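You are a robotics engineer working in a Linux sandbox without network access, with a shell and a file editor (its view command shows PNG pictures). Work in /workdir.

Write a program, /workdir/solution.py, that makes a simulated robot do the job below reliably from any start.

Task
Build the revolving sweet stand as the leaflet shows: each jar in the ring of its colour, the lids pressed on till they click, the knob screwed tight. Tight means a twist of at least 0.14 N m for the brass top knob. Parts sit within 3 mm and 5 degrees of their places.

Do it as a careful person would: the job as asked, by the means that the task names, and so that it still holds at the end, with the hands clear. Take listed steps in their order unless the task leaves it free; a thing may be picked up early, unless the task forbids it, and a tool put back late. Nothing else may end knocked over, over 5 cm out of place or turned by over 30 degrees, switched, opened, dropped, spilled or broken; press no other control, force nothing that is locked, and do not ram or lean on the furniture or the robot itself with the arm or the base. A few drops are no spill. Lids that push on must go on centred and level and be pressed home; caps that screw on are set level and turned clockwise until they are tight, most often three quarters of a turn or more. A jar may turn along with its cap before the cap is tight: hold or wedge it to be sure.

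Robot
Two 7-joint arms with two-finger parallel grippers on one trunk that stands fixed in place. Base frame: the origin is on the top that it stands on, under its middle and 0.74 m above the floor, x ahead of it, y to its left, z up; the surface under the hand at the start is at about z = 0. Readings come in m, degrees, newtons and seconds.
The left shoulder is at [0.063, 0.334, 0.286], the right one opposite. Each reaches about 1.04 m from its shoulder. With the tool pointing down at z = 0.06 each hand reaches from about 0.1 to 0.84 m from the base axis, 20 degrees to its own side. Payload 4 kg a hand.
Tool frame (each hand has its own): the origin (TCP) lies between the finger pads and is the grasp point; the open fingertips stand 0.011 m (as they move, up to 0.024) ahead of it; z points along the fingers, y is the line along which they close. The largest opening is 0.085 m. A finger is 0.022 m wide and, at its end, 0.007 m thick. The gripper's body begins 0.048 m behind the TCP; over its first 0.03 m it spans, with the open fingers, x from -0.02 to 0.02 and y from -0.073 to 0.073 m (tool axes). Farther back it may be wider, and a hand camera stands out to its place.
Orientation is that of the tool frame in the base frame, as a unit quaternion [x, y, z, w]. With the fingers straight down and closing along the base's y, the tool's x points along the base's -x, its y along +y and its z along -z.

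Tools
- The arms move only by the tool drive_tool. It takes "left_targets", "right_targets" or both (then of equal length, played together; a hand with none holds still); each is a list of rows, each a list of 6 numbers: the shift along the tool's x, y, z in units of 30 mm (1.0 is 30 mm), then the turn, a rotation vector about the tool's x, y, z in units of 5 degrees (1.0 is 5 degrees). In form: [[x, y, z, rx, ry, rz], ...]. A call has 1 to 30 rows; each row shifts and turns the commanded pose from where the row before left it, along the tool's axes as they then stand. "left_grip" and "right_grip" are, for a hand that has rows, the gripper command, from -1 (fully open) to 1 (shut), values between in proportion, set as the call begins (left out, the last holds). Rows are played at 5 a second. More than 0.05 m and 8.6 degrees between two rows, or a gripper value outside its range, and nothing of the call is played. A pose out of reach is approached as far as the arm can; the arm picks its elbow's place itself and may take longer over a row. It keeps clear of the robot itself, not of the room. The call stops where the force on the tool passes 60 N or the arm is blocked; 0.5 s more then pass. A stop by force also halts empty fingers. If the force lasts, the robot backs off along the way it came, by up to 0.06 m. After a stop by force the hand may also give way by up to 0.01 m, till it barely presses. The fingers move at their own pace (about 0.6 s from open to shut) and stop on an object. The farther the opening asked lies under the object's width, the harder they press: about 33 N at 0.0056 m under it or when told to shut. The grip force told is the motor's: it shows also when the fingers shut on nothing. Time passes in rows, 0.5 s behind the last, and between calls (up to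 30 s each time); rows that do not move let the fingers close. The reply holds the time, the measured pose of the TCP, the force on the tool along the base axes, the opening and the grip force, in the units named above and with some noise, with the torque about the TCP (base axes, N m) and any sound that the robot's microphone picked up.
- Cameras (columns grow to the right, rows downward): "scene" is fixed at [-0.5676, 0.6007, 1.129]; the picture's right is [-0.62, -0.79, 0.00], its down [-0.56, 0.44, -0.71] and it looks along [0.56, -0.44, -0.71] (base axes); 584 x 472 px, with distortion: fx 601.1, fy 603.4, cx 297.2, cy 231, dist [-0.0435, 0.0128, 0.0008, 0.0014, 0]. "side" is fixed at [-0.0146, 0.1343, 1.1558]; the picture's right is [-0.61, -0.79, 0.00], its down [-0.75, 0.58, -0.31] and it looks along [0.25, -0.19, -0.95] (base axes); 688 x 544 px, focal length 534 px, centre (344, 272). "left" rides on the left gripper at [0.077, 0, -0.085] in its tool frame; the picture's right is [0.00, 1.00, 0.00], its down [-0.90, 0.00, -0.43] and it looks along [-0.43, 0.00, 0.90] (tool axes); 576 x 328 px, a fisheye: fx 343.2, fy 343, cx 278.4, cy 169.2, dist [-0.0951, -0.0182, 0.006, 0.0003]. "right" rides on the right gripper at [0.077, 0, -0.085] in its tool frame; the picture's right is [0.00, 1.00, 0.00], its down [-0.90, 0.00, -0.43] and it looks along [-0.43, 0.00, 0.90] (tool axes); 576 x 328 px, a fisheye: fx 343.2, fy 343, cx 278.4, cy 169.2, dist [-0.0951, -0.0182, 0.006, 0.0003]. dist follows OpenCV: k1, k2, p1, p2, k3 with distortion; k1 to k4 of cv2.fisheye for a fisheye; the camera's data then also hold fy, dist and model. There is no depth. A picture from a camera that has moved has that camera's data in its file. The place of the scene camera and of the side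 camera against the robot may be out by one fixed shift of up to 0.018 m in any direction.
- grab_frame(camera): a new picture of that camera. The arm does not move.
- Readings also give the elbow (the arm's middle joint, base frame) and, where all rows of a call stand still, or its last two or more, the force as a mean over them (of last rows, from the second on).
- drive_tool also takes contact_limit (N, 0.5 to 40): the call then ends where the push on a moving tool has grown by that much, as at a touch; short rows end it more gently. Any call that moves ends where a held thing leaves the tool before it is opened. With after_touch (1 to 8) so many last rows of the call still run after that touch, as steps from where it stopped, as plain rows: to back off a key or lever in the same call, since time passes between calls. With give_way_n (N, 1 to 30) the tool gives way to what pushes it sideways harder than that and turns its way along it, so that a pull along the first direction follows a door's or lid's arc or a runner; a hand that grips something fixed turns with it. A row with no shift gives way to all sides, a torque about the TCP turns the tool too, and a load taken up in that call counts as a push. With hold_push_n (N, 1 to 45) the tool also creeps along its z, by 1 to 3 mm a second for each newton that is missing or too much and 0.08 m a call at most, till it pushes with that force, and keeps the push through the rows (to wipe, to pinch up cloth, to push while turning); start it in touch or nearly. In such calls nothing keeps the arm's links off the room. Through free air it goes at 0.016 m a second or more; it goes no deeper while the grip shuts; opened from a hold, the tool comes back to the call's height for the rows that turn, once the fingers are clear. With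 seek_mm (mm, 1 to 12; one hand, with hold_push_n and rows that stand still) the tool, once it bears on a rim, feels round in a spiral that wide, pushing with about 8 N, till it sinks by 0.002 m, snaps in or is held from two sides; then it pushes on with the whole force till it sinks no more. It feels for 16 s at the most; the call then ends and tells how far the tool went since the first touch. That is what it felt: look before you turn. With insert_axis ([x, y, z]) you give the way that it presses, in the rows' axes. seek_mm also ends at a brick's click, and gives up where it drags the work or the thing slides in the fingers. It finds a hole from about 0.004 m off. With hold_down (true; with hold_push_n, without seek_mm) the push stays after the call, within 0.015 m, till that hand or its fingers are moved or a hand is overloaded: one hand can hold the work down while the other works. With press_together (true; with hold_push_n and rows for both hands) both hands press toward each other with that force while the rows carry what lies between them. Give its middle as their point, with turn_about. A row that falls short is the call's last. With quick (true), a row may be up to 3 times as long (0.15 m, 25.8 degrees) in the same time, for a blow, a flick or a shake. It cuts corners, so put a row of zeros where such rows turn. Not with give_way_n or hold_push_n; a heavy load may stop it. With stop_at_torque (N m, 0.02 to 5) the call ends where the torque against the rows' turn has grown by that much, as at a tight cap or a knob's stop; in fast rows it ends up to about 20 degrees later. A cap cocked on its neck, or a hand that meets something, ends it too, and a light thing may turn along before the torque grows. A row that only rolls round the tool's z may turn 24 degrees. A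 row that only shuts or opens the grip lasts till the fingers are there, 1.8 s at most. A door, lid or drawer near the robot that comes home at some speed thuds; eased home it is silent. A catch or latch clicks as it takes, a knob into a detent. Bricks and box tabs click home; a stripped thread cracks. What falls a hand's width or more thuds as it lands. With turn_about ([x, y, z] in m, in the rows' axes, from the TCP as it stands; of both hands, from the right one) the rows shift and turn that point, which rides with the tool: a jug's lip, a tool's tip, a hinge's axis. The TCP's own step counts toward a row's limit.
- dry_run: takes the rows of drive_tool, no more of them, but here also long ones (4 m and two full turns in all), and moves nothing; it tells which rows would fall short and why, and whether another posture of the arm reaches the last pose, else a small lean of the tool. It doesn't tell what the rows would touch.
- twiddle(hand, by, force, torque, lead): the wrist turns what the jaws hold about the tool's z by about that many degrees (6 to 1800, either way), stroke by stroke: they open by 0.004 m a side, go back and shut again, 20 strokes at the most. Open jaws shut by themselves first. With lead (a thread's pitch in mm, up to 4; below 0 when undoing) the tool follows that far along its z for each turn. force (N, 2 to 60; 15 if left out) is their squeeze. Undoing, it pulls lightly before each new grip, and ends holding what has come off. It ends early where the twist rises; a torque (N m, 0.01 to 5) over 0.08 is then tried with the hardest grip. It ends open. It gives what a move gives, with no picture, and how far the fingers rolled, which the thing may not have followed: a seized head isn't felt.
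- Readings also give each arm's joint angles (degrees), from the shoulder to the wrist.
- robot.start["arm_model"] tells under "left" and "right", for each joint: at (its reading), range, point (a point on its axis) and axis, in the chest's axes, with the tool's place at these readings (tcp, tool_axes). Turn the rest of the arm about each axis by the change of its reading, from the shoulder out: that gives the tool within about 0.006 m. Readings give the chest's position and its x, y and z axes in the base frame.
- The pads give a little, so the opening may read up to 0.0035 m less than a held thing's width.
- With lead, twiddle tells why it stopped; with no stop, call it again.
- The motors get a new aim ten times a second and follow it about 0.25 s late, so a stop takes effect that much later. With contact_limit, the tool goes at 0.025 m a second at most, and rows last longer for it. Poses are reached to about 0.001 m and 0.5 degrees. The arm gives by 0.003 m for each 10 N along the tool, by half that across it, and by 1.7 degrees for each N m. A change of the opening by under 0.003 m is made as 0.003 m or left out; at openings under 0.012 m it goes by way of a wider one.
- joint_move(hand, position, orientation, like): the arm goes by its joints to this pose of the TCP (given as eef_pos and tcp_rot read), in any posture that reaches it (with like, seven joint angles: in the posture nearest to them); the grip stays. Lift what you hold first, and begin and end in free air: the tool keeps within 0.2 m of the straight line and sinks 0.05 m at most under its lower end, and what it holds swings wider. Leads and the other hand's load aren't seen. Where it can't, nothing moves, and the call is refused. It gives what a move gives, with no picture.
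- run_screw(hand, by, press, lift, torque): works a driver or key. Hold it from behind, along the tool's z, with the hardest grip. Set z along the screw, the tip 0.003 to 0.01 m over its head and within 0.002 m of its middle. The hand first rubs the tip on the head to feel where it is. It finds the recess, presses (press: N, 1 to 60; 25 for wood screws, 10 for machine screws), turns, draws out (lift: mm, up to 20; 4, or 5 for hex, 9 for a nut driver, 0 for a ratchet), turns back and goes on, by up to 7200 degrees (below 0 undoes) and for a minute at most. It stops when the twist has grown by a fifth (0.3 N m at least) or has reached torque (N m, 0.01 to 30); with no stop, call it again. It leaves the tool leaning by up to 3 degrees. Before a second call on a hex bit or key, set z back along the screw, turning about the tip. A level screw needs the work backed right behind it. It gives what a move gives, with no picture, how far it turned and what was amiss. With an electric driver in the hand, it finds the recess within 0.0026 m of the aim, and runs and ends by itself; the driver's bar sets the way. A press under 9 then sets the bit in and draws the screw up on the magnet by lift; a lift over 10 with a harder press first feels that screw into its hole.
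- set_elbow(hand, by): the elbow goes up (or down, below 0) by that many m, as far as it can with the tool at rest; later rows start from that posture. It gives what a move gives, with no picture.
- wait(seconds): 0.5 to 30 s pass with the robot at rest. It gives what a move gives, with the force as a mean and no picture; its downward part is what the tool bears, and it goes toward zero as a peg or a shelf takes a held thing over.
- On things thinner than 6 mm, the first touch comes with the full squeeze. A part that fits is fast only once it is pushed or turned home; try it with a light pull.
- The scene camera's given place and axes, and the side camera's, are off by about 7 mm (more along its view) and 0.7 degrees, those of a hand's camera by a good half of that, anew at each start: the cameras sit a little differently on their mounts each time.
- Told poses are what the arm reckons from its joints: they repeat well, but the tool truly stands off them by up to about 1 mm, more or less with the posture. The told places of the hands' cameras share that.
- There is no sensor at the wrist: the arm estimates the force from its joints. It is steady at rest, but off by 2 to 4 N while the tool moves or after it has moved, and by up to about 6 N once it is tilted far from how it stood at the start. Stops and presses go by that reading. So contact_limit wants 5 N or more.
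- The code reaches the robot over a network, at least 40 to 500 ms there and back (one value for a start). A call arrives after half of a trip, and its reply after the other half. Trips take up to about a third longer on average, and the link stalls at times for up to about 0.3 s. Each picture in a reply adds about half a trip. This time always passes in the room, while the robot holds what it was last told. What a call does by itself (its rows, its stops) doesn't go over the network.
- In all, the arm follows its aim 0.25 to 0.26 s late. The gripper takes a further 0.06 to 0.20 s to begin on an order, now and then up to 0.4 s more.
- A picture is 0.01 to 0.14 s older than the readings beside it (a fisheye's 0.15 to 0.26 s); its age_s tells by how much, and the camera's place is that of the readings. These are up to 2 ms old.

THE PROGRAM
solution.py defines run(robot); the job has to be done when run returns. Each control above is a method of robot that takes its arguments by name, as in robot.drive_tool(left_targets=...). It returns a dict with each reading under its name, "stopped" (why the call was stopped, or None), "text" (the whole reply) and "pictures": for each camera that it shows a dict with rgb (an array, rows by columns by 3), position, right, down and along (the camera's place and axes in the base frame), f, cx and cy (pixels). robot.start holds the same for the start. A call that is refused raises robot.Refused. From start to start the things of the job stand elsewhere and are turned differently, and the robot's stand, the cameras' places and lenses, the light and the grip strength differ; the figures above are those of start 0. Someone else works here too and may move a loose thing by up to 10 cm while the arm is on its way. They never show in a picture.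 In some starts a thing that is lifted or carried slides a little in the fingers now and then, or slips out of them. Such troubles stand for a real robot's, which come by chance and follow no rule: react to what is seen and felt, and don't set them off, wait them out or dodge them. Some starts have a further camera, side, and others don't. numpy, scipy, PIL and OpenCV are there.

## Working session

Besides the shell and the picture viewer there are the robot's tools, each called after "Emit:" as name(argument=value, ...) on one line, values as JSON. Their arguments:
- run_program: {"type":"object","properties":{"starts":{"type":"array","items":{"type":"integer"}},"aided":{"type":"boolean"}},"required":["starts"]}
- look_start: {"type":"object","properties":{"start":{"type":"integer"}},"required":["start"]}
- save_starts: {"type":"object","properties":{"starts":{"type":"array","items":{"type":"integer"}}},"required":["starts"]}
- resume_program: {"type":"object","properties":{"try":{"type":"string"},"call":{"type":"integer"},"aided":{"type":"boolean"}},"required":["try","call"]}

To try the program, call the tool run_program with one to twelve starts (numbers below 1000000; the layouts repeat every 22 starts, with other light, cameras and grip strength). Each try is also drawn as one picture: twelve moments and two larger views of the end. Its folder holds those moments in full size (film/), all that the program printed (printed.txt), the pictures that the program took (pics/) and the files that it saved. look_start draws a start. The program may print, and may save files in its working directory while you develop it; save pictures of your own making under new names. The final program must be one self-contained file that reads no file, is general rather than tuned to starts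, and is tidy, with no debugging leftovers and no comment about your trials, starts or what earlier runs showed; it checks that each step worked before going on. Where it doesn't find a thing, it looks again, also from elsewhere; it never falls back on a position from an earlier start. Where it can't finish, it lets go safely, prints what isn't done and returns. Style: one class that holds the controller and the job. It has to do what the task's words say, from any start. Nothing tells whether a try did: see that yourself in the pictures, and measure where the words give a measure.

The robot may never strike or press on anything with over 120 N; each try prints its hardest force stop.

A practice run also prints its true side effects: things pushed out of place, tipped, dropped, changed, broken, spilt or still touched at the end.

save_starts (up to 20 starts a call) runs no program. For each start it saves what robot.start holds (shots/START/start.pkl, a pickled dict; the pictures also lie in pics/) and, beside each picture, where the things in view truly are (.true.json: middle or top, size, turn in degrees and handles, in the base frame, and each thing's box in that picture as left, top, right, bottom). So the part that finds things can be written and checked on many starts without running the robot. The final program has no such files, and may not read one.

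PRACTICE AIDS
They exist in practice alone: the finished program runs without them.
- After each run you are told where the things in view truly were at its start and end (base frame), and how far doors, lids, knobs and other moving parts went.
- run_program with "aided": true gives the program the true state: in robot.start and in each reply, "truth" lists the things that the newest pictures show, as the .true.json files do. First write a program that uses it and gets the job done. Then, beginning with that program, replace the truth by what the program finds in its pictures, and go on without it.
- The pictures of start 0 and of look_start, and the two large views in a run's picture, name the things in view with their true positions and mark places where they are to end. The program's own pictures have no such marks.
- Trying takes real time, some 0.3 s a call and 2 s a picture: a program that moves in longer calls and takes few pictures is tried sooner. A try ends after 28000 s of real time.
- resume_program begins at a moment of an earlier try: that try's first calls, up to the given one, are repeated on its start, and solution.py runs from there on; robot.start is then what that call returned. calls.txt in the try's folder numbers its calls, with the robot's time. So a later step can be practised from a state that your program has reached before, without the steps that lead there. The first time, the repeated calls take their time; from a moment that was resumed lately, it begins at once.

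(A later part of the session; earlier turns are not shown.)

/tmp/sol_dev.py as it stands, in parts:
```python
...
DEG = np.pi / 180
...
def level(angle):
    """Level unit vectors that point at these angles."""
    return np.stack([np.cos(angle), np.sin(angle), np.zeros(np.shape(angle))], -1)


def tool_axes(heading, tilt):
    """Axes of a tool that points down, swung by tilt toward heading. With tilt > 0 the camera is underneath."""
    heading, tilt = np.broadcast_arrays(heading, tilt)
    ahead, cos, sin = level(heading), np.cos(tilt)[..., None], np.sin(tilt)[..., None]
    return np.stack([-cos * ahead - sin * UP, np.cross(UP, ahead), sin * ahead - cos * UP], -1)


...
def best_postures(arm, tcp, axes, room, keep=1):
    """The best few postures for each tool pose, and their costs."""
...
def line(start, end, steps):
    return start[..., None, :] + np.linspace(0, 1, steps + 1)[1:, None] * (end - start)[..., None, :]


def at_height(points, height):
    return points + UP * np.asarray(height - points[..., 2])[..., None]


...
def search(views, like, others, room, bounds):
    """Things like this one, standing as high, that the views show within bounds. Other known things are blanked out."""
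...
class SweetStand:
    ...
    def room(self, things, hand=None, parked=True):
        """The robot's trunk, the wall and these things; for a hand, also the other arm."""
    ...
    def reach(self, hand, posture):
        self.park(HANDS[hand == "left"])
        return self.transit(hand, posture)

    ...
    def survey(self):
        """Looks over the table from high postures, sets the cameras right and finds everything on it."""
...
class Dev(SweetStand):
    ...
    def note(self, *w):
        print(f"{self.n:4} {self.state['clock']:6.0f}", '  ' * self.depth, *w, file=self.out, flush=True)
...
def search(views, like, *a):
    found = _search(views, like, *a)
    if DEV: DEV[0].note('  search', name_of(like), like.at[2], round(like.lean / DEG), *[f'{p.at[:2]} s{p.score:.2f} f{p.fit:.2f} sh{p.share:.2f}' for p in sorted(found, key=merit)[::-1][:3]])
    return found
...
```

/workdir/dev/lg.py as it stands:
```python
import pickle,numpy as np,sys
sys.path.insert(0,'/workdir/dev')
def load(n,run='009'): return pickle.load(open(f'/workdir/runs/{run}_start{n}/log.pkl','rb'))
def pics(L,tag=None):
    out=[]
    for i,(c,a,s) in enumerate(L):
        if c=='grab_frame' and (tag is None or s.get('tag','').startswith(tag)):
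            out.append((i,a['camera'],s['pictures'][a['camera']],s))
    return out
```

```bash
cd /workdir; f(){ awk -v a=$2 -v b=$3 '$1>=a && $1<=b' runs/014_start$1/trace.txt | grep -v "transit\|look_at\| search\| plans " | cut -c1-${4:-190}; echo; }; f 3 17 45; f 3 110 143;  f 3 164 196
```

```text
  23     60    locate [10] <foot [ 0.179 -0.139  0.   ] err [-6.9  1.1  0. ]> [-0.12  1.05 -0.72  0.72] 0.7000 -> True  (0.4s)
  23     60    locate [10] <turntable [0.271 0.084 0.   ] err [-4.7 -1.8  0. ] yaw -1> [-0.12  1.05 -0.72  0.72] 0.7000 -> True  (0.9s)
  23     60    locate [10] <leaflet [ 0.585 -0.176  0.   ] > [-0.12  1.05 -0.72  0.72] -> True  (1.5s)
  23     60    locate [10] <board [0.197 0.235 0.   ] > [-0.12  1.05 -0.72  0.72] 1.3500 -> True  (0.8s)
  23     60    locate [10] <sign [0.117 0.012 0.   ] err [-0.9  0.  -0.5]> [-0.12  1.05 -0.72  0.72] -> True  (0.5s)
  23     60    locate [10] <red jar [ 0.412 -0.363  0.   ] err [ 0.  -0.1  0. ]> [-0.12  1.05 -0.72  0.72] -> True  (0.6s)
  23     60    locate [10] <green jar [ 0.361 -0.235  0.   ] err [-0.3  0.3  0. ]> [-0.12  1.05 -0.72  0.72] -> True  (0.6s)
  23     60    locate [10] <yellow jar [ 0.389 -0.12   0.   ] err [-0.1 -0.2  0. ]> [-0.12  1.05 -0.72  0.72] -> True  (0.7s)
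  23     60    locate [10] <brown jar [ 0.27  -0.447  0.   ] err [0.2 0.7 0. ]> [-0.12  1.05 -0.72  0.72] -> True  (0.7s)
  23     60    locate [10] <washer [0.121 0.235 0.018] err [ 0.1 -0.1 -0. ]> [-0.12  1.05 -0.72  0.72] -> True  (0.1s)
  23     60    locate [10] <knob [0.196 0.336 0.   ] err [ 0.  -0.4  0. ]> [-0.12  1.05 -0.72  0.72] -> True  (0.3s)
  23     60    locate [10] <lid [ 0.278 -0.332  0.   ] err [ 0.  -0.6  0. ]> [-0.12  1.05 -0.72  0.72] -> True  (0.9s)
  23     60    locate [10] <lid [ 0.138 -0.442  0.   ] err [ 0.2 -1.   0. ]> [-0.12  1.05 -0.72  0.72] -> True  (0.9s)
  23     60    locate [10] <lid [ 0.351 -0.547  0.   ] err [0.7 0.3 0. ]> [-0.12  1.05 -0.72  0.72] -> True  (0.8s)
  23     60    locate [10] <lid [ 0.232 -0.549  0.   ] err [0.8 0.9 0. ]> [-0.12  1.05 -0.72  0.72] -> True  (0.9s)
  23     60  =survey -> None  (14.2s)
  23     60  take [24]<left t30 h180 r0 c0.5 to [0.1  0.08 0.  ] <sign [0.117 0.012 0.   ] err [-0.9  0.  -0.5]> op 0.0853>
  27     79    locate [1] <sign [0.117 0.012 0.   ] err [-0.9  0.  -0.5]> [-0.003  0.237 -0.108  0.132] -> False  (0.1s)
  27     79    confirm <> <sign [0.117 0.012 0.   ] err [-0.9  0.  -0.5]> -> False  (0.1s)
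  28     82    hunt <sign [0.117 0.012 0.   ] err [-0.9  0.  -0.5]>
  30     85      locate [1] <sign [0.117 0.012 0.   ] err [-0.9 -0.3 -0.5]> [-0.103  0.337 -0.208  0.232] -> True  (0.6s)
  34     94      locate [2] <sign [0.117 0.012 0.   ] err [-0.9 -0.3 -0.5]> [ 0.037  0.197 -0.068  0.092] -> True  (0.6s)
  34     94    =hunt <sign [0.117 0.012 0.   ] err [-0.9 -0.3 -0.5]> -> None  (2.0s)
  34     94  =take [24]<left t30 h180 r0 c0.5 to [0.1  0.08 0.  ] <sign [0.117 0.012 0.   ] err [-0.9 -0.3 -0.5]> op 0.0753> -> None  (2.3s)
  34     94  take [24]<left t30 h180 r0 c0.5 to [0.1  0.08 0.  ] <sign [0.117 0.012 0.   ] err [-0.9 -0.3 -0.5]> op 0.0753>
  38    103    locate [1] <sign [0.117 0.012 0.   ] err [-0.9 -0.3 -0.5]> [-0.003  0.237 -0.108  0.132] -> False  (0.0s)
  38    103    confirm <> <sign [0.117 0.012 0.   ] err [-0.9 -0.3 -0.5]> -> False  (0.0s)
  39    106    hunt <sign [0.117 0.012 0.   ] err [-0.9 -0.3 -0.5]>
  41    109      locate [1] <sign [0.118 0.012 0.   ] err [-0.4 -0.4 -0.5]> [-0.103  0.337 -0.208  0.232] -> True  (0.6s)
  45    118      locate [2] <sign [0.117 0.012 0.   ] err [-0.7 -0.2 -0.5]> [ 0.038  0.198 -0.068  0.092] -> True  (0.5s)
  45    118    =hunt <sign [0.117 0.012 0.   ] err [-0.7 -0.2 -0.5]> -> None  (1.7s)
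  45    118  =take [24]<left t30 h180 r0 c0.5 to [0.1  0.08 0.  ] <sign [0.117 0.012 0.   ] err [-0.7 -0.2 -0.5]> op 0.0753> -> None  (2.0s)
  45    118  NO DROP sign
  45    118  take [24]<left t40 h225 r0 c0.7 to [ 0.38 -0.24  0.  ] <green jar [ 0.361 -0.235  0.   ] err [-0.3  0.3  0. ]> op 0.0753>

 114    284    locate [1] <knob [0.205 0.333 0.   ] err [ 9.3 -3.3  0. ]> [0.076 0.316 0.216 0.456] -> True  (0.0s)
 114    284    confirm <> <knob [0.205 0.333 0.   ] err [ 9.3 -3.3  0. ]> -> True  (0.0s)
 114    284    adjusted <right t40 h150 r45 c0.8 to [0.1 0.1 0. ] <knob [0.205 0.333 0.   ] err [ 9.3 -3.3  0. ]> op 0.0497> -> <right t40 h150 r45 c0.5 to [0.1 0.1 0. ] <knob [0.205 0.333 0
 119    296    hunt <knob [0.205 0.333 0.   ] err [ 16.3 -11.3   0. ]>
 122    305      locate [1] <knob [0.189 0.345 0.   ] err [0.3 0.5 0. ]> [-0.015  0.425  0.113  0.553] -> True  (0.7s)
 126    313      locate [2] <knob [0.189 0.344 0.   ] err [0.5 0.3 0. ]> [0.109 0.269 0.265 0.425] -> True  (1.9s)
 126    313    =hunt <knob [0.189 0.344 0.   ] err [0.5 0.3 0. ]> -> None  (3.3s)
 126    313  =take [24]<right t40 h150 r45 c0.8 to [0.1 0.1 0. ] <knob [0.189 0.344 0.   ] err [0.5 0.3 0. ]> op 0.0505> -> None  (3.6s)
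 126    313  take [24]<right t40 h150 r45 c0.8 to [0.1 0.1 0. ] <knob [0.189 0.344 0.   ] err [0.5 0.3 0. ]> op 0.0505>
 131    328    locate [1] <knob [0.196 0.342 0.   ] err [ 6.8 -1.8  0. ]> [0.069 0.309 0.224 0.464] -> True  (0.0s)
 131    328    confirm <> <knob [0.196 0.342 0.   ] err [ 6.8 -1.8  0. ]> -> True  (0.0s)
 131    328    adjusted <right t40 h150 r45 c0.8 to [0.1 0.1 0. ] <knob [0.196 0.342 0.   ] err [ 6.8 -1.8  0. ]> op 0.0505> -> <right t40 h150 r45 c0.5 to [0.1 0.1 0. ] <knob [0.196 0.342 0
 136    340    hunt <knob [0.196 0.342 0.   ] err [ 15.8 -12.8   0. ]>
 139    349      locate [1] <knob [0.18  0.356 0.   ] err [-0.   0.9  0. ]> [-0.024  0.416  0.122  0.562] -> True  (0.7s)
 143    357      locate [2] <knob [0.18  0.355 0.   ] err [0.1 0.1 0. ]> [0.1   0.26  0.276 0.436] -> True  (1.9s)
 143    357    =hunt <knob [0.18  0.355 0.   ] err [0.1 0.1 0. ]> -> None  (3.2s)
 143    357  =take [24]<right t40 h150 r45 c0.8 to [0.1 0.1 0. ] <knob [0.18  0.355 0.   ] err [0.1 0.1 0. ]> op 0.0505> -> None  (3.6s)
 143    357  NO DROP knob
 143    357  take [24]<right t40 h105 r0 c0.7 to [ 0.16 -0.46  0.  ] <lid [ 0.139 -0.442  0.   ] err [ 0.6 -0.8  0. ]> op 0.0505>

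 168    416    locate [1] <washer [0.121 0.235 0.018] err [ 0.1  0.2 -0. ]> [0.001 0.241 0.115 0.355] -> True  (0.0s)
 168    416    confirm <> <washer [0.121 0.235 0.018] err [ 0.1  0.2 -0. ]> -> True  (0.0s)
 168    416    adjusted <right t0 h165 r-75 c1.9 to [ 0.38 -0.24  0.  ] <washer [0.121 0.235 0.018] err [ 0.1  0.2 -0. ]> op 0.0532> -> <right t0 h165 r-75 c0.8 to [ 0.38 -0.24  0.  ] <washe
 172    421    hunt <washer [0.121 0.235 0.018] err [ 0.1  0.2 -0. ]>
 175    431      locate [1] <washer [0.121 0.235 0.018] err [ 0.2 -0.4 -0. ]> [-0.099  0.341  0.015  0.455] -> True  (0.0s)
 180    445      locate [2] <washer [0.121 0.235 0.018] err [ 0.1  0.2 -0. ]> [0.041 0.201 0.155 0.315] -> True  (0.0s)
 180    445    =hunt <washer [0.121 0.235 0.018] err [ 0.1  0.2 -0. ]> -> None  (0.8s)
 180    445  =take [12]<right t0 h165 r-75 c1.9 to [ 0.38 -0.24  0.  ] <washer [0.121 0.235 0.018] err [ 0.1  0.2 -0. ]> op 0.0532> -> None  (1.1s)
 180    445  take [12]<right t0 h165 r-75 c1.9 to [ 0.38 -0.24  0.  ] <washer [0.121 0.235 0.018] err [ 0.1  0.2 -0. ]> op 0.0532>
 184    450    locate [1] <washer [0.121 0.235 0.018] err [-0.1  0.4 -0. ]> [0.001 0.241 0.115 0.355] -> True  (0.0s)
 184    450    confirm <> <washer [0.121 0.235 0.018] err [-0.1  0.4 -0. ]> -> True  (0.0s)
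 184    450    adjusted <right t0 h165 r-75 c1.9 to [ 0.38 -0.24  0.  ] <washer [0.121 0.235 0.018] err [-0.1  0.4 -0. ]> op 0.0532> -> <right t0 h165 r-75 c0.9 to [ 0.38 -0.24  0.  ] <washe
 188    456    hunt <washer [0.121 0.235 0.018] err [-0.1  0.4 -0. ]>
 191    466      locate [1] <washer [0.122 0.235 0.018] err [ 0.7  0.  -0. ]> [-0.099  0.341  0.015  0.455] -> True  (0.0s)
 196    479      locate [2] <washer [0.122 0.236 0.018] err [ 0.8  1.1 -0. ]> [0.042 0.202 0.155 0.315] -> True  (0.0s)
 196    479    =hunt <washer [0.122 0.236 0.018] err [ 0.8  1.1 -0. ]> -> None  (0.8s)
 196    479  =take [12]<right t0 h165 r-75 c1.9 to [ 0.38 -0.24  0.  ] <washer [0.122 0.236 0.018] err [ 0.8  1.1 -0. ]> op 0.0532> -> None  (1.1s)
 196    479  NO DROP washer
 196    479  inspect_stand
```

```bash
cd /workdir; cat dev/calls.py dev/show.py dev/crop.py; python3 dev/calls.py 014 3 164 173 washer; awk '$1>=26 && $1<=27' runs/014_start3/trace.txt | cut -c1-200; awk '$1==114' runs/014_start3/trace.txt | cut -c1-200
```

```text
"""calls.py run start from to [thing]: the calls of a logged run with forces and the truth of a thing."""
import sys;sys.path.insert(0,'/workdir/dev')
from lg import *
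np.set_printoptions(precision=4,suppress=True,linewidth=200)
run,n,a,b=sys.argv[1:5];L=load(n,run)
for i in range(int(a),int(b)+1):
    c,k,s=L[i];h=k.get('hand') or k.get('camera') or ('left' if 'left_targets' in k else 'right')
    T=[(t['centre'],t['tilt']) for t in s.get('truth',[]) if sys.argv[5:] and sys.argv[5] in t['name']]
    T=sorted(T,key=lambda t:np.linalg.norm(np.subtract(t[0],s[h+'_eef_pos'])))[:1]
    print(i,c[:5],h[0],len(k.get(h+'_targets',[])),*[f'{x[:7]}={v}' for x,v in k.items() if x in('contact_limit','hold_push_n','seek_mm',h+'_grip','by')],s[h+'_eef_pos'],'F',s[h+'_force'],'op',s[h+'_opening'],*T,(s['stopped'] or '').split('): ')[-1][:45],s['heard'] or '')
"""show.py out cols run:start:call ... : montage of logged pictures."""
import sys;sys.path.insert(0,'/workdir/dev')
from lg import *;import cv2
out=[];C={}
for a in sys.argv[3:]:
    run,n,i=a.split(':')
    if (run,n) not in C: C={(run,n):load(n,run)}
    c,k,s=C[run,n][int(i)];im=np.ascontiguousarray(s['pictures'][k['camera']]['rgb']);cv2.putText(im,a,(4,16),0,.55,(0,0,255),2);out.append(im)
n=int(sys.argv[2]);out+=[0*out[0]]*(-len(out)%n)
cv2.imwrite(f'/workdir/v/{sys.argv[1]}.png',np.vstack([np.hstack(out[i:i+n]) for i in range(0,len(out),n)])[...,::-1])
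"""crop.py out cols half zoom run:start:call:name ... : crops round a thing's true place in logged pictures."""
import sys;sys.path.insert(0,'/workdir/dev')
from replay import *
out=[];C={};half,z=int(sys.argv[3]),float(sys.argv[4])
for a in sys.argv[5:]:
    run,n,i,name=a.split(':')
    if (run,n) not in C: C={(run,n):load(n,run)}
    c,k,s=C[run,n][int(i)];h=k['camera'];p=s['pictures'][h];tcp,tool=np.array(s[h+'_eef_pos']),Rotation.from_quat(s[h+'_tcp_rot']).as_matrix()
    v=make_view(h,p,tcp,tool,s[h+'_opening'],[]);aim(v,told_mount(p,tcp,tool))
    q=min((project(v,np.array(t['centre'])) for t in s['truth'] if name in t['name']),key=lambda q:np.linalg.norm(q-v.middle))
    im=cv2.resize(cv2.getRectSubPix(np.uint8(v.rgb),(2*half,2*half),tuple(map(float,q))),None,fx=z,fy=z,interpolation=cv2.INTER_CUBIC);cv2.putText(im,a[4:],(4,14),0,.45,(0,0,255),1);out.append(im)
save(sys.argv[1],out,int(sys.argv[2]))
164 joint r 0 [0.4515, -0.144, 0.4533] F [-0.4, -1.2, -0.4] op 0.0853 ([0.121, 0.235, 0.02], 0)  
165 joint r 0 [0.1208, 0.2349, 0.2295] F [2.0, -2.7, -0.3] op 0.0853 ([0.121, 0.235, 0.02], 0)  
166 drive r 1 right_g=-0.24705882352941155 [0.121, 0.235, 0.2297] F [2.1, -2.8, -0.3] op 0.0532 ([0.121, 0.235, 0.02], 0)  
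167 drive r 6 [0.1213, 0.235, 0.2238] F [1.1, -2.2, 0.0] op 0.0532 ([0.121, 0.235, 0.02], 0)  
168 grab_ r 0 [0.1213, 0.235, 0.2238] F [1.1, -2.2, 0.0] op 0.0532 ([0.121, 0.235, 0.02], 0)  
169 drive r 9 [0.1211, 0.235, 0.2239] F [1.2, -2.2, 0.0] op 0.0532 ([0.121, 0.235, 0.02], 0)  
170 drive r 30 contact=12 [0.1211, 0.235, 0.2239] F [1.1, -2.2, 0.0] op 0.0532 ([0.121, 0.235, 0.02], 0)  
171 drive r 3 contact=12 [0.1211, 0.235, 0.2239] F [1.1, -2.2, 0.0] op 0.0532 ([0.121, 0.235, 0.02], 0)  
172 drive r 12 [0.1211, 0.235, 0.2239] F [1.1, -2.2, 0.0] op 0.0532 ([0.121, 0.235, 0.02], 0)  
173 joint r 0 [0.3755, -0.3288, 0.6] F [0.7, -1.6, -0.9] op 0.0532 ([0.121, 0.235, 0.02], 0)  
  27     79      search sign 0.0 0
  27     79      search sign 0.01 0
  27     79    locate [1] <sign [0.117 0.012 0.   ] err [-0.9  0.  -0.5]> [-0.003  0.237 -0.108  0.132] -> False  (0.1s)
  27     79    confirm <> <sign [0.117 0.012 0.   ] err [-0.9  0.  -0.5]> -> False  (0.1s)
 114    284      search knob 0.0 0 [0.205 0.333] s0.75 f0.34 sh1.00 [0.18  0.348] s0.58 f0.16 sh1.00
 114    284      search knob 0.01 0 [0.218 0.324] s0.74 f0.47 sh1.00 [0.195 0.338] s0.44 f0.20 sh1.00
 114    284    locate [1] <knob [0.205 0.333 0.   ] err [ 9.3 -3.3  0. ]> [0.076 0.316 0.216 0.456] -> True  (0.0s)
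 114    284    confirm <> <knob [0.205 0.333 0.   ] err [ 9.3 -3.3  0. ]> -> True  (0.0s)
 114    284    adjusted <right t40 h150 r45 c0.8 to [0.1 0.1 0. ] <knob [0.205 0.333 0.   ] err [ 9.3 -3.3  0. ]> op 0.0497> -> <right t40 h150 r45 c0.5 to [0.1 0.1 0. ] <knob [0.205 0.333 0.   ] err 
```

```bash
cd /workdir; python3 - <<'E'
import sys;sys.path.insert(0,'dev')
from lg import *
L=load('3','014')
for i in (167,169): print(L[i][2]['text'][:900]);print()
E
python3 dev/show.py a 2 014:3:27 014:3:114 014:3:168 014:3:131
```

```text
clock: 415.8
left_eef_pos: [0.3751, 0.3284, 0.5998]
left_tcp_rot: [0.977, 0.0, 0.215, 0.001]
left_force: [-2.4, 2.2, -0.2]
left_wrist_torque: [-0.34, -0.21, -0.27]
left_opening: 0.0651
left_finger_force: 0.1
left_joint angles: [-0.3, -9.9, -0.2, 64.8, -0.2, 100.2, 0.1]
left_elbow: [-0.012, 0.3352, 0.7]
right_eef_pos: [0.1213, 0.235, 0.2238]
right_tcp_rot: [0.992, -0.13, -0.002, 0.001]
right_force: [1.1, -2.2, 0.0]
right_wrist_torque: [0.44, 0.17, -0.01]
right_opening: 0.0532
right_finger_force: 0.0
right_joint angles: [83.5, 39.0, -0.1, 65.8, -0.2, 75.3, -98.4]
right_elbow: [0.095, -0.068, 0.6131]
right hand out of reach, approached as far as the arm can: row 1 (row 1: the arm would meet the other arm; short by 0.006 m and 0.0 degrees)
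right joints allow a turn about the tool's z of: [0.0, -10.0]
chest position: [-0.0001, -0.0, 0.2858]
chest axes: [[1.0, 0.0, 0.0], [0.0, 1.0, 0.0], [0.0,

clock: 417.7
left_eef_pos: [0.3751, 0.3284, 0.5998]
left_tcp_rot: [0.977, 0.0, 0.215, 0.001]
left_force: [-2.3, 2.0, -0.1]
left_wrist_torque: [-0.31, -0.18, -0.26]
left_opening: 0.0651
left_finger_force: 0.1
left_joint angles: [-0.3, -9.9, -0.2, 64.8, -0.2, 100.2, 0.1]
left_elbow: [-0.012, 0.3352, 0.7]
right_eef_pos: [0.1211, 0.235, 0.2239]
right_tcp_rot: [0.992, -0.13, -0.002, 0.001]
right_force: [1.2, -2.2, 0.0]
right_wrist_torque: [0.45, 0.17, -0.02]
right_opening: 0.0532
right_finger_force: 0.0
right_joint angles: [83.5, 38.9, -0.1, 65.8, -0.2, 75.4, -98.4]
right_elbow: [0.095, -0.068, 0.6131]
right hand out of reach, approached as far as the arm can: row 1 (row 1: the arm would meet the other arm; short by 0.009 m and 0.0 degrees)
right joints allow a turn about the tool's z of: [0.0, -10.0]
chest position: [-0.0001, -0.0, 0.2858]
chest axes: [[1.0, 0.0, 0.0], [0.0, 1.0, 0.0], [0.0,
```

View /workdir/v/a.png

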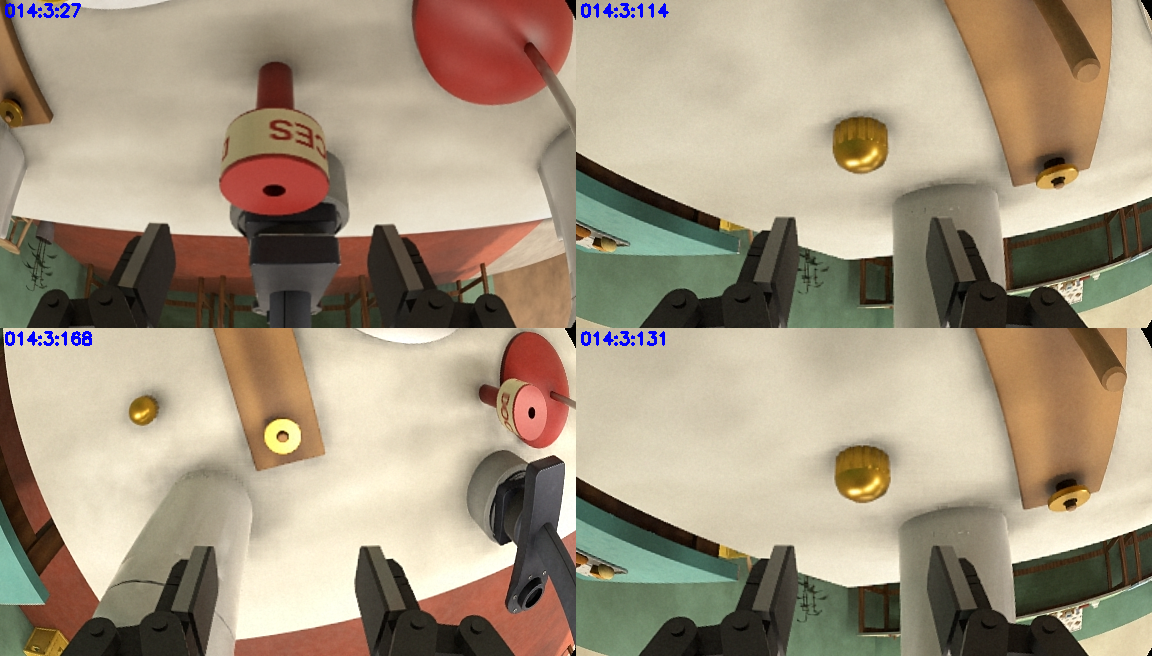

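```bash
cd /workdir; python3 - <<'E'
import sys,glob,re;sys.path.insert(0,'dev')
from lg import *
for d in sorted(glob.glob('runs/01[234]_start*')):
    run,n=d[5:8],d.split('start')[1]
    try: L=load(n,run)
    except Exception as e: print(d,e);continue
    last=-9
    for i,(c,k,s) in enumerate(L):
        m=re.search(r'(left|right) hand out of reach.*',s.get('text','')) if c!='grab_frame' and i else None
        if m:
            h=m.group(1)
            if i-last>3: print(run,n,i,s['tag'],h,s[h+'_eef_pos'],m.group(0)[58:170])
            last=i
E
f(){ awk -v a=$2 -v b=$3 '$1>=a && $1<=b' runs/014_start$1/trace.txt | grep -v "transit\|look_at\| search\| plans \|locate\|=take\|set_aside" | cut -c1-${4:-170}; echo; }; f 6 128 159; f 16 193 207; f 16 260 282;  f 17 206 238; f 17 286 308; f 20 43 58
```

```text
013 1 125  left [0.4791, -0.2357, 0.1892] row 6 (row 6: joint 4 at its end (1 is at the shoulder); short by 0.001 m and 3.0 degrees)
013 13 101  left [0.1072, -0.0845, 0.1713] row 10 (row 10: the arm would meet the robot's body; short by 0.0 m and 6.0 degrees)
013 13 149  left [0.297, -0.2971, 0.1901] row 7 (row 7: joint 4 at its end (1 is at the shoulder); short by 0.001 m and 7.0 degrees)
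013 4 47  right [0.4017, 0.1912, 0.1582]  row 10 (row 10: joint 6 at its end (1 is at the shoulder); short by 0.0 m and 4.0 degrees)
013 4 67 take left [0.1726, -0.3528, 0.2259] row 1 (row 1: joint 4 at its end (1 is at the shoulder); short by 0.005 m and 0.0 degrees)
014 16 184  right [0.1475, -0.0396, 0.1583]  row 11 (row 11: the arm would meet the robot's body; short by 0.0 m and 3.0 degrees)
014 17 109  left [0.222, -0.3164, 0.1883] row 9 (row 9: joint 4 at its end (1 is at the shoulder); short by 0.001 m and 3.0 degrees)
014 17 195  right [0.512, 0.3544, 0.1581]  row 4 (row 4: joint 4 at its end (1 is at the shoulder); short by 0.002 m and 8.0 degrees)
014 19 130  right [0.3798, 0.1303, 0.1582]  row 12 (row 12: joint 6 at its end (1 is at the shoulder); short by 0.001 m and 3.0 degrees)
014 20 225  left [0.291, -0.1766, 0.1712] row 13 (row 13: joint 5, 6 at its end (1 is at the shoulder); short by 0.002 m and 4.0 degrees)
014 3 154  right [0.1625, -0.4683, 0.1705]  row 8 (row 8: joint 4 at its end (1 is at the shoulder); short by 0.0 m and 7.0 degrees)
014 3 167 take right [0.1213, 0.235, 0.2238]  row 1 (row 1: the arm would meet the other arm; short by 0.006 m and 0.0 degrees)
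014 3 183 take right [0.1218, 0.235, 0.2253]  row 1 (row 1: the arm would meet the other arm; short by 0.008 m and 0.0 degrees)
 131    273    confirm <> <knob [0.481 0.182 0.   ] err [6.4 5.5 0. ]> -> True  (0.0s)
 131    273    adjusted <left t40 h225 r0 c0.7 to [0.42 0.2  0.  ] <knob [0.481 0.182 0.   ] err [6.4 5.5 0. ]> op 0.0505> -> <left t40 h225 r0 c0.4 to [0.42 0.2  0.  ] <
 135    280    . drive_tool [] stopped in row 3 (left hand): the held thing left the tool; the commanded pose is now the measured one None
 135    280    put_back <left t40 h225 r0 c0.4 to [0.42 0.2  0.  ] <knob [0.48  0.18  0.037] err [ 8.9  9.5 36.8]> op 0.0>
 137    283      hunt <knob [0.48 0.18 0.  ] err [8.9 9.5 0. ]>
 143    293      =hunt <knob [0.47 0.17 0.  ] err [-0.6  0.2  0. ]> -> None  (1.8s)
 143    293    =put_back <left t40 h225 r0 c0.4 to [0.42 0.2  0.  ] <knob [0.47 0.17 0.  ] err [-0.6  0.2  0. ]> op 0.0399> -> None  (1.8s)
 143    293  take [24]<left t40 h225 r-60 c0.7 to [ 0.12 -0.08  0.  ] <knob [0.47 0.17 0.  ] err [-0.6  0.2  0. ]> op 0.0399>
 147    301    confirm <> <knob [0.477 0.176 0.   ] err [6.2 5.9 0. ]> -> True  (0.0s)
 147    301    adjusted <left t40 h225 r-60 c0.7 to [ 0.12 -0.08  0.  ] <knob [0.477 0.176 0.   ] err [6.2 5.9 0. ]> op 0.0502> -> <left t40 h225 r0 c0.4 to [0.42 0.2  0.
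 151    308    . drive_tool [] stopped in row 3 (left hand): the held thing left the tool; the commanded pose is now the measured one None
 151    308    put_back <left t40 h225 r0 c0.4 to [0.42 0.2  0.  ] <knob [0.475 0.175 0.032] err [ 8.3  9.3 31.8]> op 0.0>
 153    311      hunt <knob [0.475 0.175 0.   ] err [8.3 9.3 0. ]>
 159    320      =hunt <knob [0.467 0.166 0.   ] err [-0.2 -0.2  0. ]> -> None  (1.8s)
 159    320    =put_back <left t40 h225 r0 c0.4 to [0.42 0.2  0.  ] <knob [0.467 0.166 0.   ] err [-0.2 -0.2  0. ]> op 0.0399> -> None  (1.8s)
 159    320  NO DROP knob
 159    320  take [12]<right t40 h45 r45 c0.7 to [ 0.34 -0.6   0.  ] <lid [ 0.077 -0.577  0.   ] err [0.9 0.6 0. ]> op 0.0657>

 193    411  =hunt <knob [0.068 0.012 0.   ] LEAN 113 y24 err [-0.5  2.6 -3. ] TILT 90> -> None  (1.4s)
 193    411  LIES <knob [0.068 0.012 0.   ] LEAN 113 y24 err [-0.5  2.6 -3. ] TILT 90>
 193    411  make_room [0.068 0.012 0.   ] 0.2000 <knob [0.068 0.012 0.   ] LEAN 113 y24 err [-0.5  2.6 -3. ] TILT 90>
 193    411      take [48]<right t-15 h15 r-60 c0.4 to [ 0.46 -0.16  0.  ] <red jar [0.112 0.068 0.   ] err [ 0.6 -1.8  0. ]> op 0.0851>
 197    424        confirm <> <red jar [0.111 0.07  0.   ] err [ 0.1 -0.4  0. ]> -> True  (0.0s)
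 197    424        adjusted <right t-15 h15 r-60 c0.4 to [ 0.46 -0.16  0.  ] <red jar [0.111 0.07  0.   ] err [ 0.1 -0.4  0. ]> op 0.0752> -> <right t-15 h15 r-60 c0.1 to
 204    437      . drive_tool ['contact_limit'] stopped in row 7 (right hand): the force on the tool changed by as much as was asked; the commanded pose now l None
 204    437      lower <right t-15 h15 r-60 c0.1 to [ 0.46 -0.16  0.  ] <red jar [ 0.46  -0.16   0.005] err [-0.4  0.8  4.8]> op 0.0521> [ 0.46 -0.16  0.  ] -> 0.0048  (0
 206    441  =make_room [0.068 0.012 0.   ] 0.2000 <knob [0.068 0.012 0.   ] LEAN 113 y24 err [-0.5  2.6 -3. ] TILT 90> -> True  (0.9s)
 206    441  LIES <knob [0.068 0.012 0.   ] LEAN 113 y24 err [-0.5  2.6 -3. ] TILT 90>
 206    441  make_room [0.068 0.012 0.   ] 0.2000 <knob [0.068 0.012 0.   ] LEAN 113 y24 err [-0.5  2.6 -3. ] TILT 90>
 206    441      take [48]<left t0 h150 r30 c0.1 to [ 0.38 -0.24  0.  ] <lid [ 0.063 -0.178  0.   ] err [-0.5 -0.3  0. ]> op 0.0652>

 264    547    confirm <> <lid [ 0.392 -0.129  0.   ] err [-0.8 -0.8  0. ]> -> False  (0.0s)
 265    550    hunt <lid [ 0.392 -0.129  0.   ] err [-0.8 -0.8  0. ]>
 271    560    =hunt <lid [ 0.393 -0.128  0.   ] err [-0.3 -0.4  0. ]> -> None  (4.6s)
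 271    560  take [24]<right t40 h315 r-15 c0.7 to [ 0.38 -0.24  0.  ] <lid [ 0.393 -0.128  0.   ] err [-0.3 -0.4  0. ]> op 0.0391>
 275    573    confirm <> <lid [ 0.393 -0.128  0.   ] err [-0.3 -0.4  0. ]> -> False  (0.0s)
 276    575    hunt <lid [ 0.393 -0.128  0.   ] err [-0.3 -0.4  0. ]>
 282    586    =hunt <lid [ 0.392 -0.128  0.   ] err [-0.6 -0.2  0. ]> -> None  (4.9s)
 282    586  NO DROP lid
 282    586  take []
 282    586  take []
 282    586  NO DROP washer
 282    586  inspect_stand

 206    452  =hunt <knob [0.598 0.33  0.   ] LEAN 145 y-3 > -> None  (2.0s)
 206    452  LIES <knob [0.598 0.33  0.   ] LEAN 145 y-3 >
 206    452    take [24]<left t0 h177 r33 c0.4 to [0.44 0.24 0.  ] <knob [0.598 0.33  0.   ] LEAN 145 y-3 > op 0.0654>
 211    465      confirm <> <knob [0.6  0.33 0.  ] LEAN 145 y-3 > -> True  (0.0s)
 211    465      adjusted <left t0 h177 r33 c0.4 to [0.44 0.24 0.  ] <knob [0.6  0.33 0.  ] LEAN 145 y-3 > op 0.0505> -> <left t0 h177 r33 c0.4 to [0.44 0.24 0.  ] <knob 
 216    474      hunt <knob [0.6  0.33 0.  ] LEAN 145 y-3 >
 223    486      =hunt <knob [0.599 0.328 0.   ] LEAN 113 y333 > -> None  (1.9s)
 223    486  LIES <knob [0.599 0.328 0.   ] LEAN 113 y333 >
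 223    486    take [24]<left t0 h333 r-48 c0.7 to [0.46 0.06 0.  ] <knob [0.599 0.328 0.   ] LEAN 113 y333 > op 0.0502>
 227    496      confirm <> <knob [0.598 0.326 0.   ] LEAN 113 y333 > -> True  (0.0s)
 227    496      adjusted <left t0 h333 r-48 c0.7 to [0.46 0.06 0.  ] <knob [0.598 0.326 0.   ] LEAN 113 y333 > op 0.0502> -> <left t0 h333 r-48 c0.3 to [0.46 0.06 0.  ] 
 232    505      hunt <knob [0.598 0.326 0.   ] LEAN 113 y333 >
 238    513      =hunt <knob [0.587 0.327 0.   ] LEAN 113 y330 > -> None  (1.9s)
 238    513  LIES <knob [0.587 0.327 0.   ] LEAN 113 y330 >
 238    513    take [24]<left t0 h330 r-45 c0.6 to [0.46 0.06 0.  ] <knob [0.587 0.327 0.   ] LEAN 113 y330 > op 0.0502>

 290    620    confirm <> <lid [ 0.328 -0.277  0.   ] > -> False  (0.0s)
 291    622    hunt <lid [ 0.328 -0.277  0.   ] >
 297    632    =hunt <lid [ 0.328 -0.276  0.   ] > -> None  (2.9s)
 297    632  take [24]<right t40 h285 r0 c0.7 to [ 0.28 -0.24  0.  ] <lid [ 0.328 -0.276  0.   ] > op 0.0388>
 301    638    confirm <> <lid [ 0.328 -0.276  0.   ] > -> False  (0.0s)
 302    640    hunt <lid [ 0.328 -0.276  0.   ] >
 308    650    =hunt <lid [ 0.329 -0.276  0.   ] > -> None  (2.8s)
 308    650  NO DROP lid
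 308    650  take []
 308    650  take []
 308    650  NO DROP washer
 308    650  inspect_stand

  43    103  =hunt <sign [ 0.548 -0.125  0.   ] LEAN 90 y27 err [26.3 12.7 17.5] TILT 90> -> None  (1.3s)
  43    103  LIES <sign [ 0.548 -0.125  0.   ] LEAN 90 y27 err [26.3 12.7 17.5] TILT 90>
  43    103  make_room [ 0.548 -0.125  0.   ] 0.2000 <sign [ 0.548 -0.125  0.   ] LEAN 90 y27 err [26.3 12.7 17.5] TILT 90>
  43    103      take [48]<right t0 h180 r15 c0.1 to [ 0.3  -0.08  0.  ] <yellow jar [ 0.388 -0.073  0.   ] err [ 0.4 -0.9  0. ]> op 0.0852>
  48    116        confirm <> <yellow jar [ 0.389 -0.072  0.   ] err [ 0.6 -0.4  0. ]> -> True  (0.0s)
  48    116        adjusted <right t0 h180 r15 c0.1 to [ 0.3  -0.08  0.  ] <yellow jar [ 0.389 -0.072  0.   ] err [ 0.6 -0.4  0. ]> op 0.0752> -> <right t0 h180 r0 c0.0 t
  55    127      . drive_tool ['contact_limit'] stopped in row 8 (right hand): the force on the tool changed by as much as was asked; the commanded pose now l None
  55    127      lower <right t0 h180 r0 c0.0 to [ 0.4 -0.1  0. ] <yellow jar [ 0.4 -0.1  0. ] err [ 0.3 -0.3  0.2]> op 0.0528> [ 0.4 -0.1  0. ] -> 0.0002  (0.0s)
  57    131  =make_room [ 0.548 -0.125  0.   ] 0.2000 <sign [ 0.548 -0.125  0.   ] LEAN 90 y27 err [26.3 12.7 17.5] TILT 90> -> True  (1.2s)
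  57    131  LIES <sign [ 0.548 -0.125  0.   ] LEAN 90 y27 err [26.3 12.7 17.5] TILT 90>
  57    131  make_room [ 0.548 -0.125  0.   ] 0.2000 <sign [ 0.548 -0.125  0.   ] LEAN 90 y27 err [26.3 12.7 17.5] TILT 90>
  57    131      take [48]<right t0 h330 r0 c0.0 to [ 0.4 -0.1  0. ] <yellow jar [ 0.4 -0.1  0. ] err [0. 0. 0.]> op 0.0648>
```

```bash
cd /workdir; python3 dev/calls.py 014 17 211 217 knob;python3 dev/calls.py 014 17 227 233 knob; python3 dev/calls.py 014 20 197 206 knob; grep -l dry_run runs/*/calls.txt | head; python3 dev/show.py a 3 014:17:204 014:17:206 014:17:211 014:17:221 014:17:223 014:17:227 2>&1 | tail -1; grep -n grab runs/014_start17/calls.txt | awk -F: '$1>200 && $1<235' | cut -c1-60
```

```text
211 grab_ l 0 [0.5983, 0.331, 0.0884] F [-1.4, -0.6, 1.9] op 0.0505  
212 drive l 3 [0.5997, 0.3301, 0.0648] F [-1.3, -0.4, 0.9] op 0.0505  
213 drive l 8 contact=12 [0.6, 0.33, 0.0274] F [-0.4, -1.6, 1.6] op 0.0505  
214 drive l 1 left_gr=1.0 [0.6, 0.3302, 0.0273] F [-0.8, -1.6, 1.7] op 0.0217  
215 drive l 1 left_gr=-0.17647058823529416 [0.6, 0.3303, 0.0273] F [-0.7, -1.6, 1.6] op 0.0502  
216 drive l 10 [0.5979, 0.3306, 0.2297] F [-1.4, -1.0, -0.3] op 0.0502  
217 joint l 0 [0.4911, 0.105, 0.5297] F [-2.2, -0.5, 0.8] op 0.0502  
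227 grab_ l 0 [0.5991, 0.3283, 0.0887] F [-1.6, -0.5, 1.9] op 0.0502  
228 drive l 3 [0.5978, 0.3264, 0.0644] F [-1.4, 0.4, 1.3] op 0.0502  
229 drive l 8 contact=12 [0.5985, 0.326, 0.0268] F [-1.9, 0.5, 1.1] op 0.0502  
230 drive l 1 left_gr=1.0 [0.5981, 0.3264, 0.0273] F [-0.8, -0.3, 1.5] op 0.0217  
231 drive l 1 left_gr=-0.17647058823529416 [0.5981, 0.3265, 0.0273] F [-0.9, -0.1, 1.5] op 0.0502  
232 drive l 10 [0.5978, 0.3276, 0.23] F [-2.0, -0.8, 0.9] op 0.0502  
233 joint l 0 [0.5692, 0.3604, 0.2962] F [-1.9, -0.1, 0.7] op 0.0502  
197 drive l 1 left_gr=-0.17647058823529416 [0.4305, 0.2131, 0.2297] F [0.1, -1.7, -1.4] op 0.0504 ([0.435, 0.254, 0.014], 90)  
198 drive l 7 [0.4313, 0.2126, 0.0748] F [0.0, -2.5, -2.5] op 0.0504 ([0.435, 0.254, 0.014], 90)  
199 grab_ l 0 [0.4313, 0.2126, 0.0748] F [0.0, -2.5, -2.5] op 0.0504 ([0.435, 0.254, 0.014], 90)  
200 drive l 3 [0.4361, 0.229, 0.0558] F [0.0, -2.6, -2.1] op 0.0504 ([0.435, 0.254, 0.014], 90)  
201 drive l 7 contact=12 [0.4384, 0.2509, 0.0281] F [-0.8, -2.0, -1.7] op 0.0504 ([0.435, 0.254, 0.014], 90)  
202 drive l 1 left_gr=1.0 [0.4384, 0.2507, 0.0282] F [-1.3, -2.1, -1.7] op 0.0276 ([0.439, 0.253, 0.014], 90)  
203 drive l 6 [0.4382, 0.25, 0.1387] F [-1.4, -2.6, -4.1] op 0.0276 ([0.439, 0.252, 0.124], 89)  
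204 drive l 13 [0.4377, 0.4089, 0.1372] F [-0.3, 0.0, -0.5] op 0.0276 ([0.441, 0.395, 0.135], 1)  
205 drive l 5 [0.4376, 0.4087, 0.0556] F [-0.4, 1.5, 0.1] op 0.0276 ([0.441, 0.395, 0.054], 1)  
206 drive l 8 contact=8 [0.438, 0.4088, 0.0246] F [-0.7, 0.4, 1.8] op 0.0276 ([0.442, 0.395, 0.023], 1) the force on the tool changed by as much as w 
runs/003_start0/calls.txt
202:202 443.8 s grab_frame
204:204 447.3 s grab_frame
206:206 451.6 s grab_frame
211:211 465.0 s grab_frame
219:219 480.0 s grab_frame
221:221 483.3 s grab_frame
223:223 486.4 s grab_frame
227:227 496.2 s grab_frame
234:234 507.0 s grab_frame
```

```bash
cd /workdir; python3 dev/show.py a 3 014:17:204 014:17:206 014:17:211 014:17:221 014:17:223 014:17:227; grep -A3 -i "dry" runs/003_start0/printed.txt | head -20 | cut -c1-400; grep -n "dry_run" -r dev/*.py | head -3
```

```text
(no output)
```

View /workdir/v/a.png

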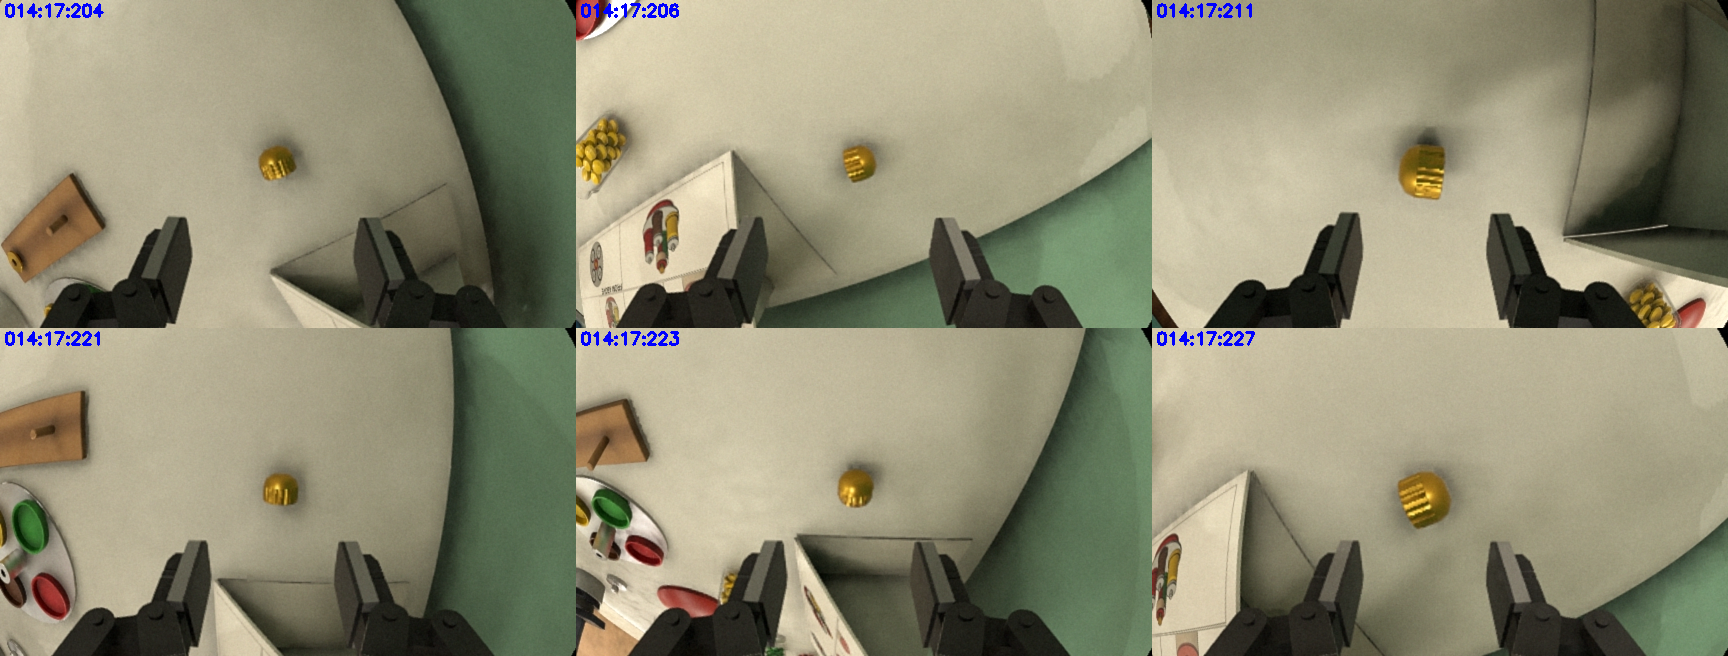

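```bash
cd /workdir; grep -h "DROP knob" runs/013_*/trace.txt | cut -c1-160; cat > dev/go_guard.py <<'E'


def guard_build(self):
    import re
    self.survey()
    out = []
    hand = 'right'; arm = self.arms[hand]
    for name, target, bearing in [('other', (0.06, 0.33), -50), ('mast', (0., 0.), -20), ('mast', (0., 0.), -80), ('own', (0.06, -0.33), 20)]:
        for heading in (0, 90, 180):
            for tilt in (0, 40, -52):
                h = (bearing + 180 + heading) * DEG
                if tilt and heading == 180: continue
                axes = tool_axes(h, tilt * DEG)
                start = np.array([*target, .3]) + .3 * level(bearing * DEG)
                joints, cost = best_postures(arm, start[None], axes[None], self.room(self.things, hand))
                if not np.isfinite(cost[0, 0]) or not self.reach(hand, joints[0, 0]): self.note('SKIP', name, bearing, heading, tilt); continue
                tcp, tool = self.aims[hand]
                for z in (.02, .1, .17, .24):
                    pts = np.vstack([tcp, at_height(tcp, z), line(at_height(tcp, z), np.array([*target, z]), 28)])
                    rows = np.hstack([np.diff(pts, axis=0) @ tool / .03, np.zeros((29, 3))])
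                    r = self.robot.dry_run(right_targets=rows.tolist())
                    out.append((name, target, bearing, heading, tilt, z, pts, tool, self.joints(hand), r))
    pickle.dump(out, open('guard.pkl', 'wb'))
    print(out[0][-1])
Dev.build = guard_build
E
cat /tmp/sol_dev.py dev/go_guard.py > solution.py
```

```text
  56    131  DROP knob lean 0 from [0.461 0.04  0.131] to [0.475, 0.044, 0.012] tilt 145 yaw -62.0
  54    126  DROP knob lean 0 from [0.42 0.06 0.13] to [0.426, 0.089, 0.011] tilt 0 yaw -48.0
  68    159  DROP knob lean 70 from [0.42  0.06  0.131] to [0.432, 0.057, 0.011] tilt 180 yaw -172.0
  71    189  DROP knob lean 0 from [0.5   0.2   0.131] to [0.506, 0.202, 0.011] tilt 0 yaw 156.0
  50    117  DROP knob lean 70 from [0.4   0.2   0.129] to [0.395, 0.229, 0.014] tilt 116 yaw 170.0
  55    128  DROP knob lean 0 from [0.42  0.059 0.131] to [0.42, 0.06, 0.011] tilt 0 yaw 17.0
  69    157  DROP knob lean 70 from [0.42 0.06 0.13] to [0.515, 0.089, 0.014] tilt 111 yaw -48.0
```

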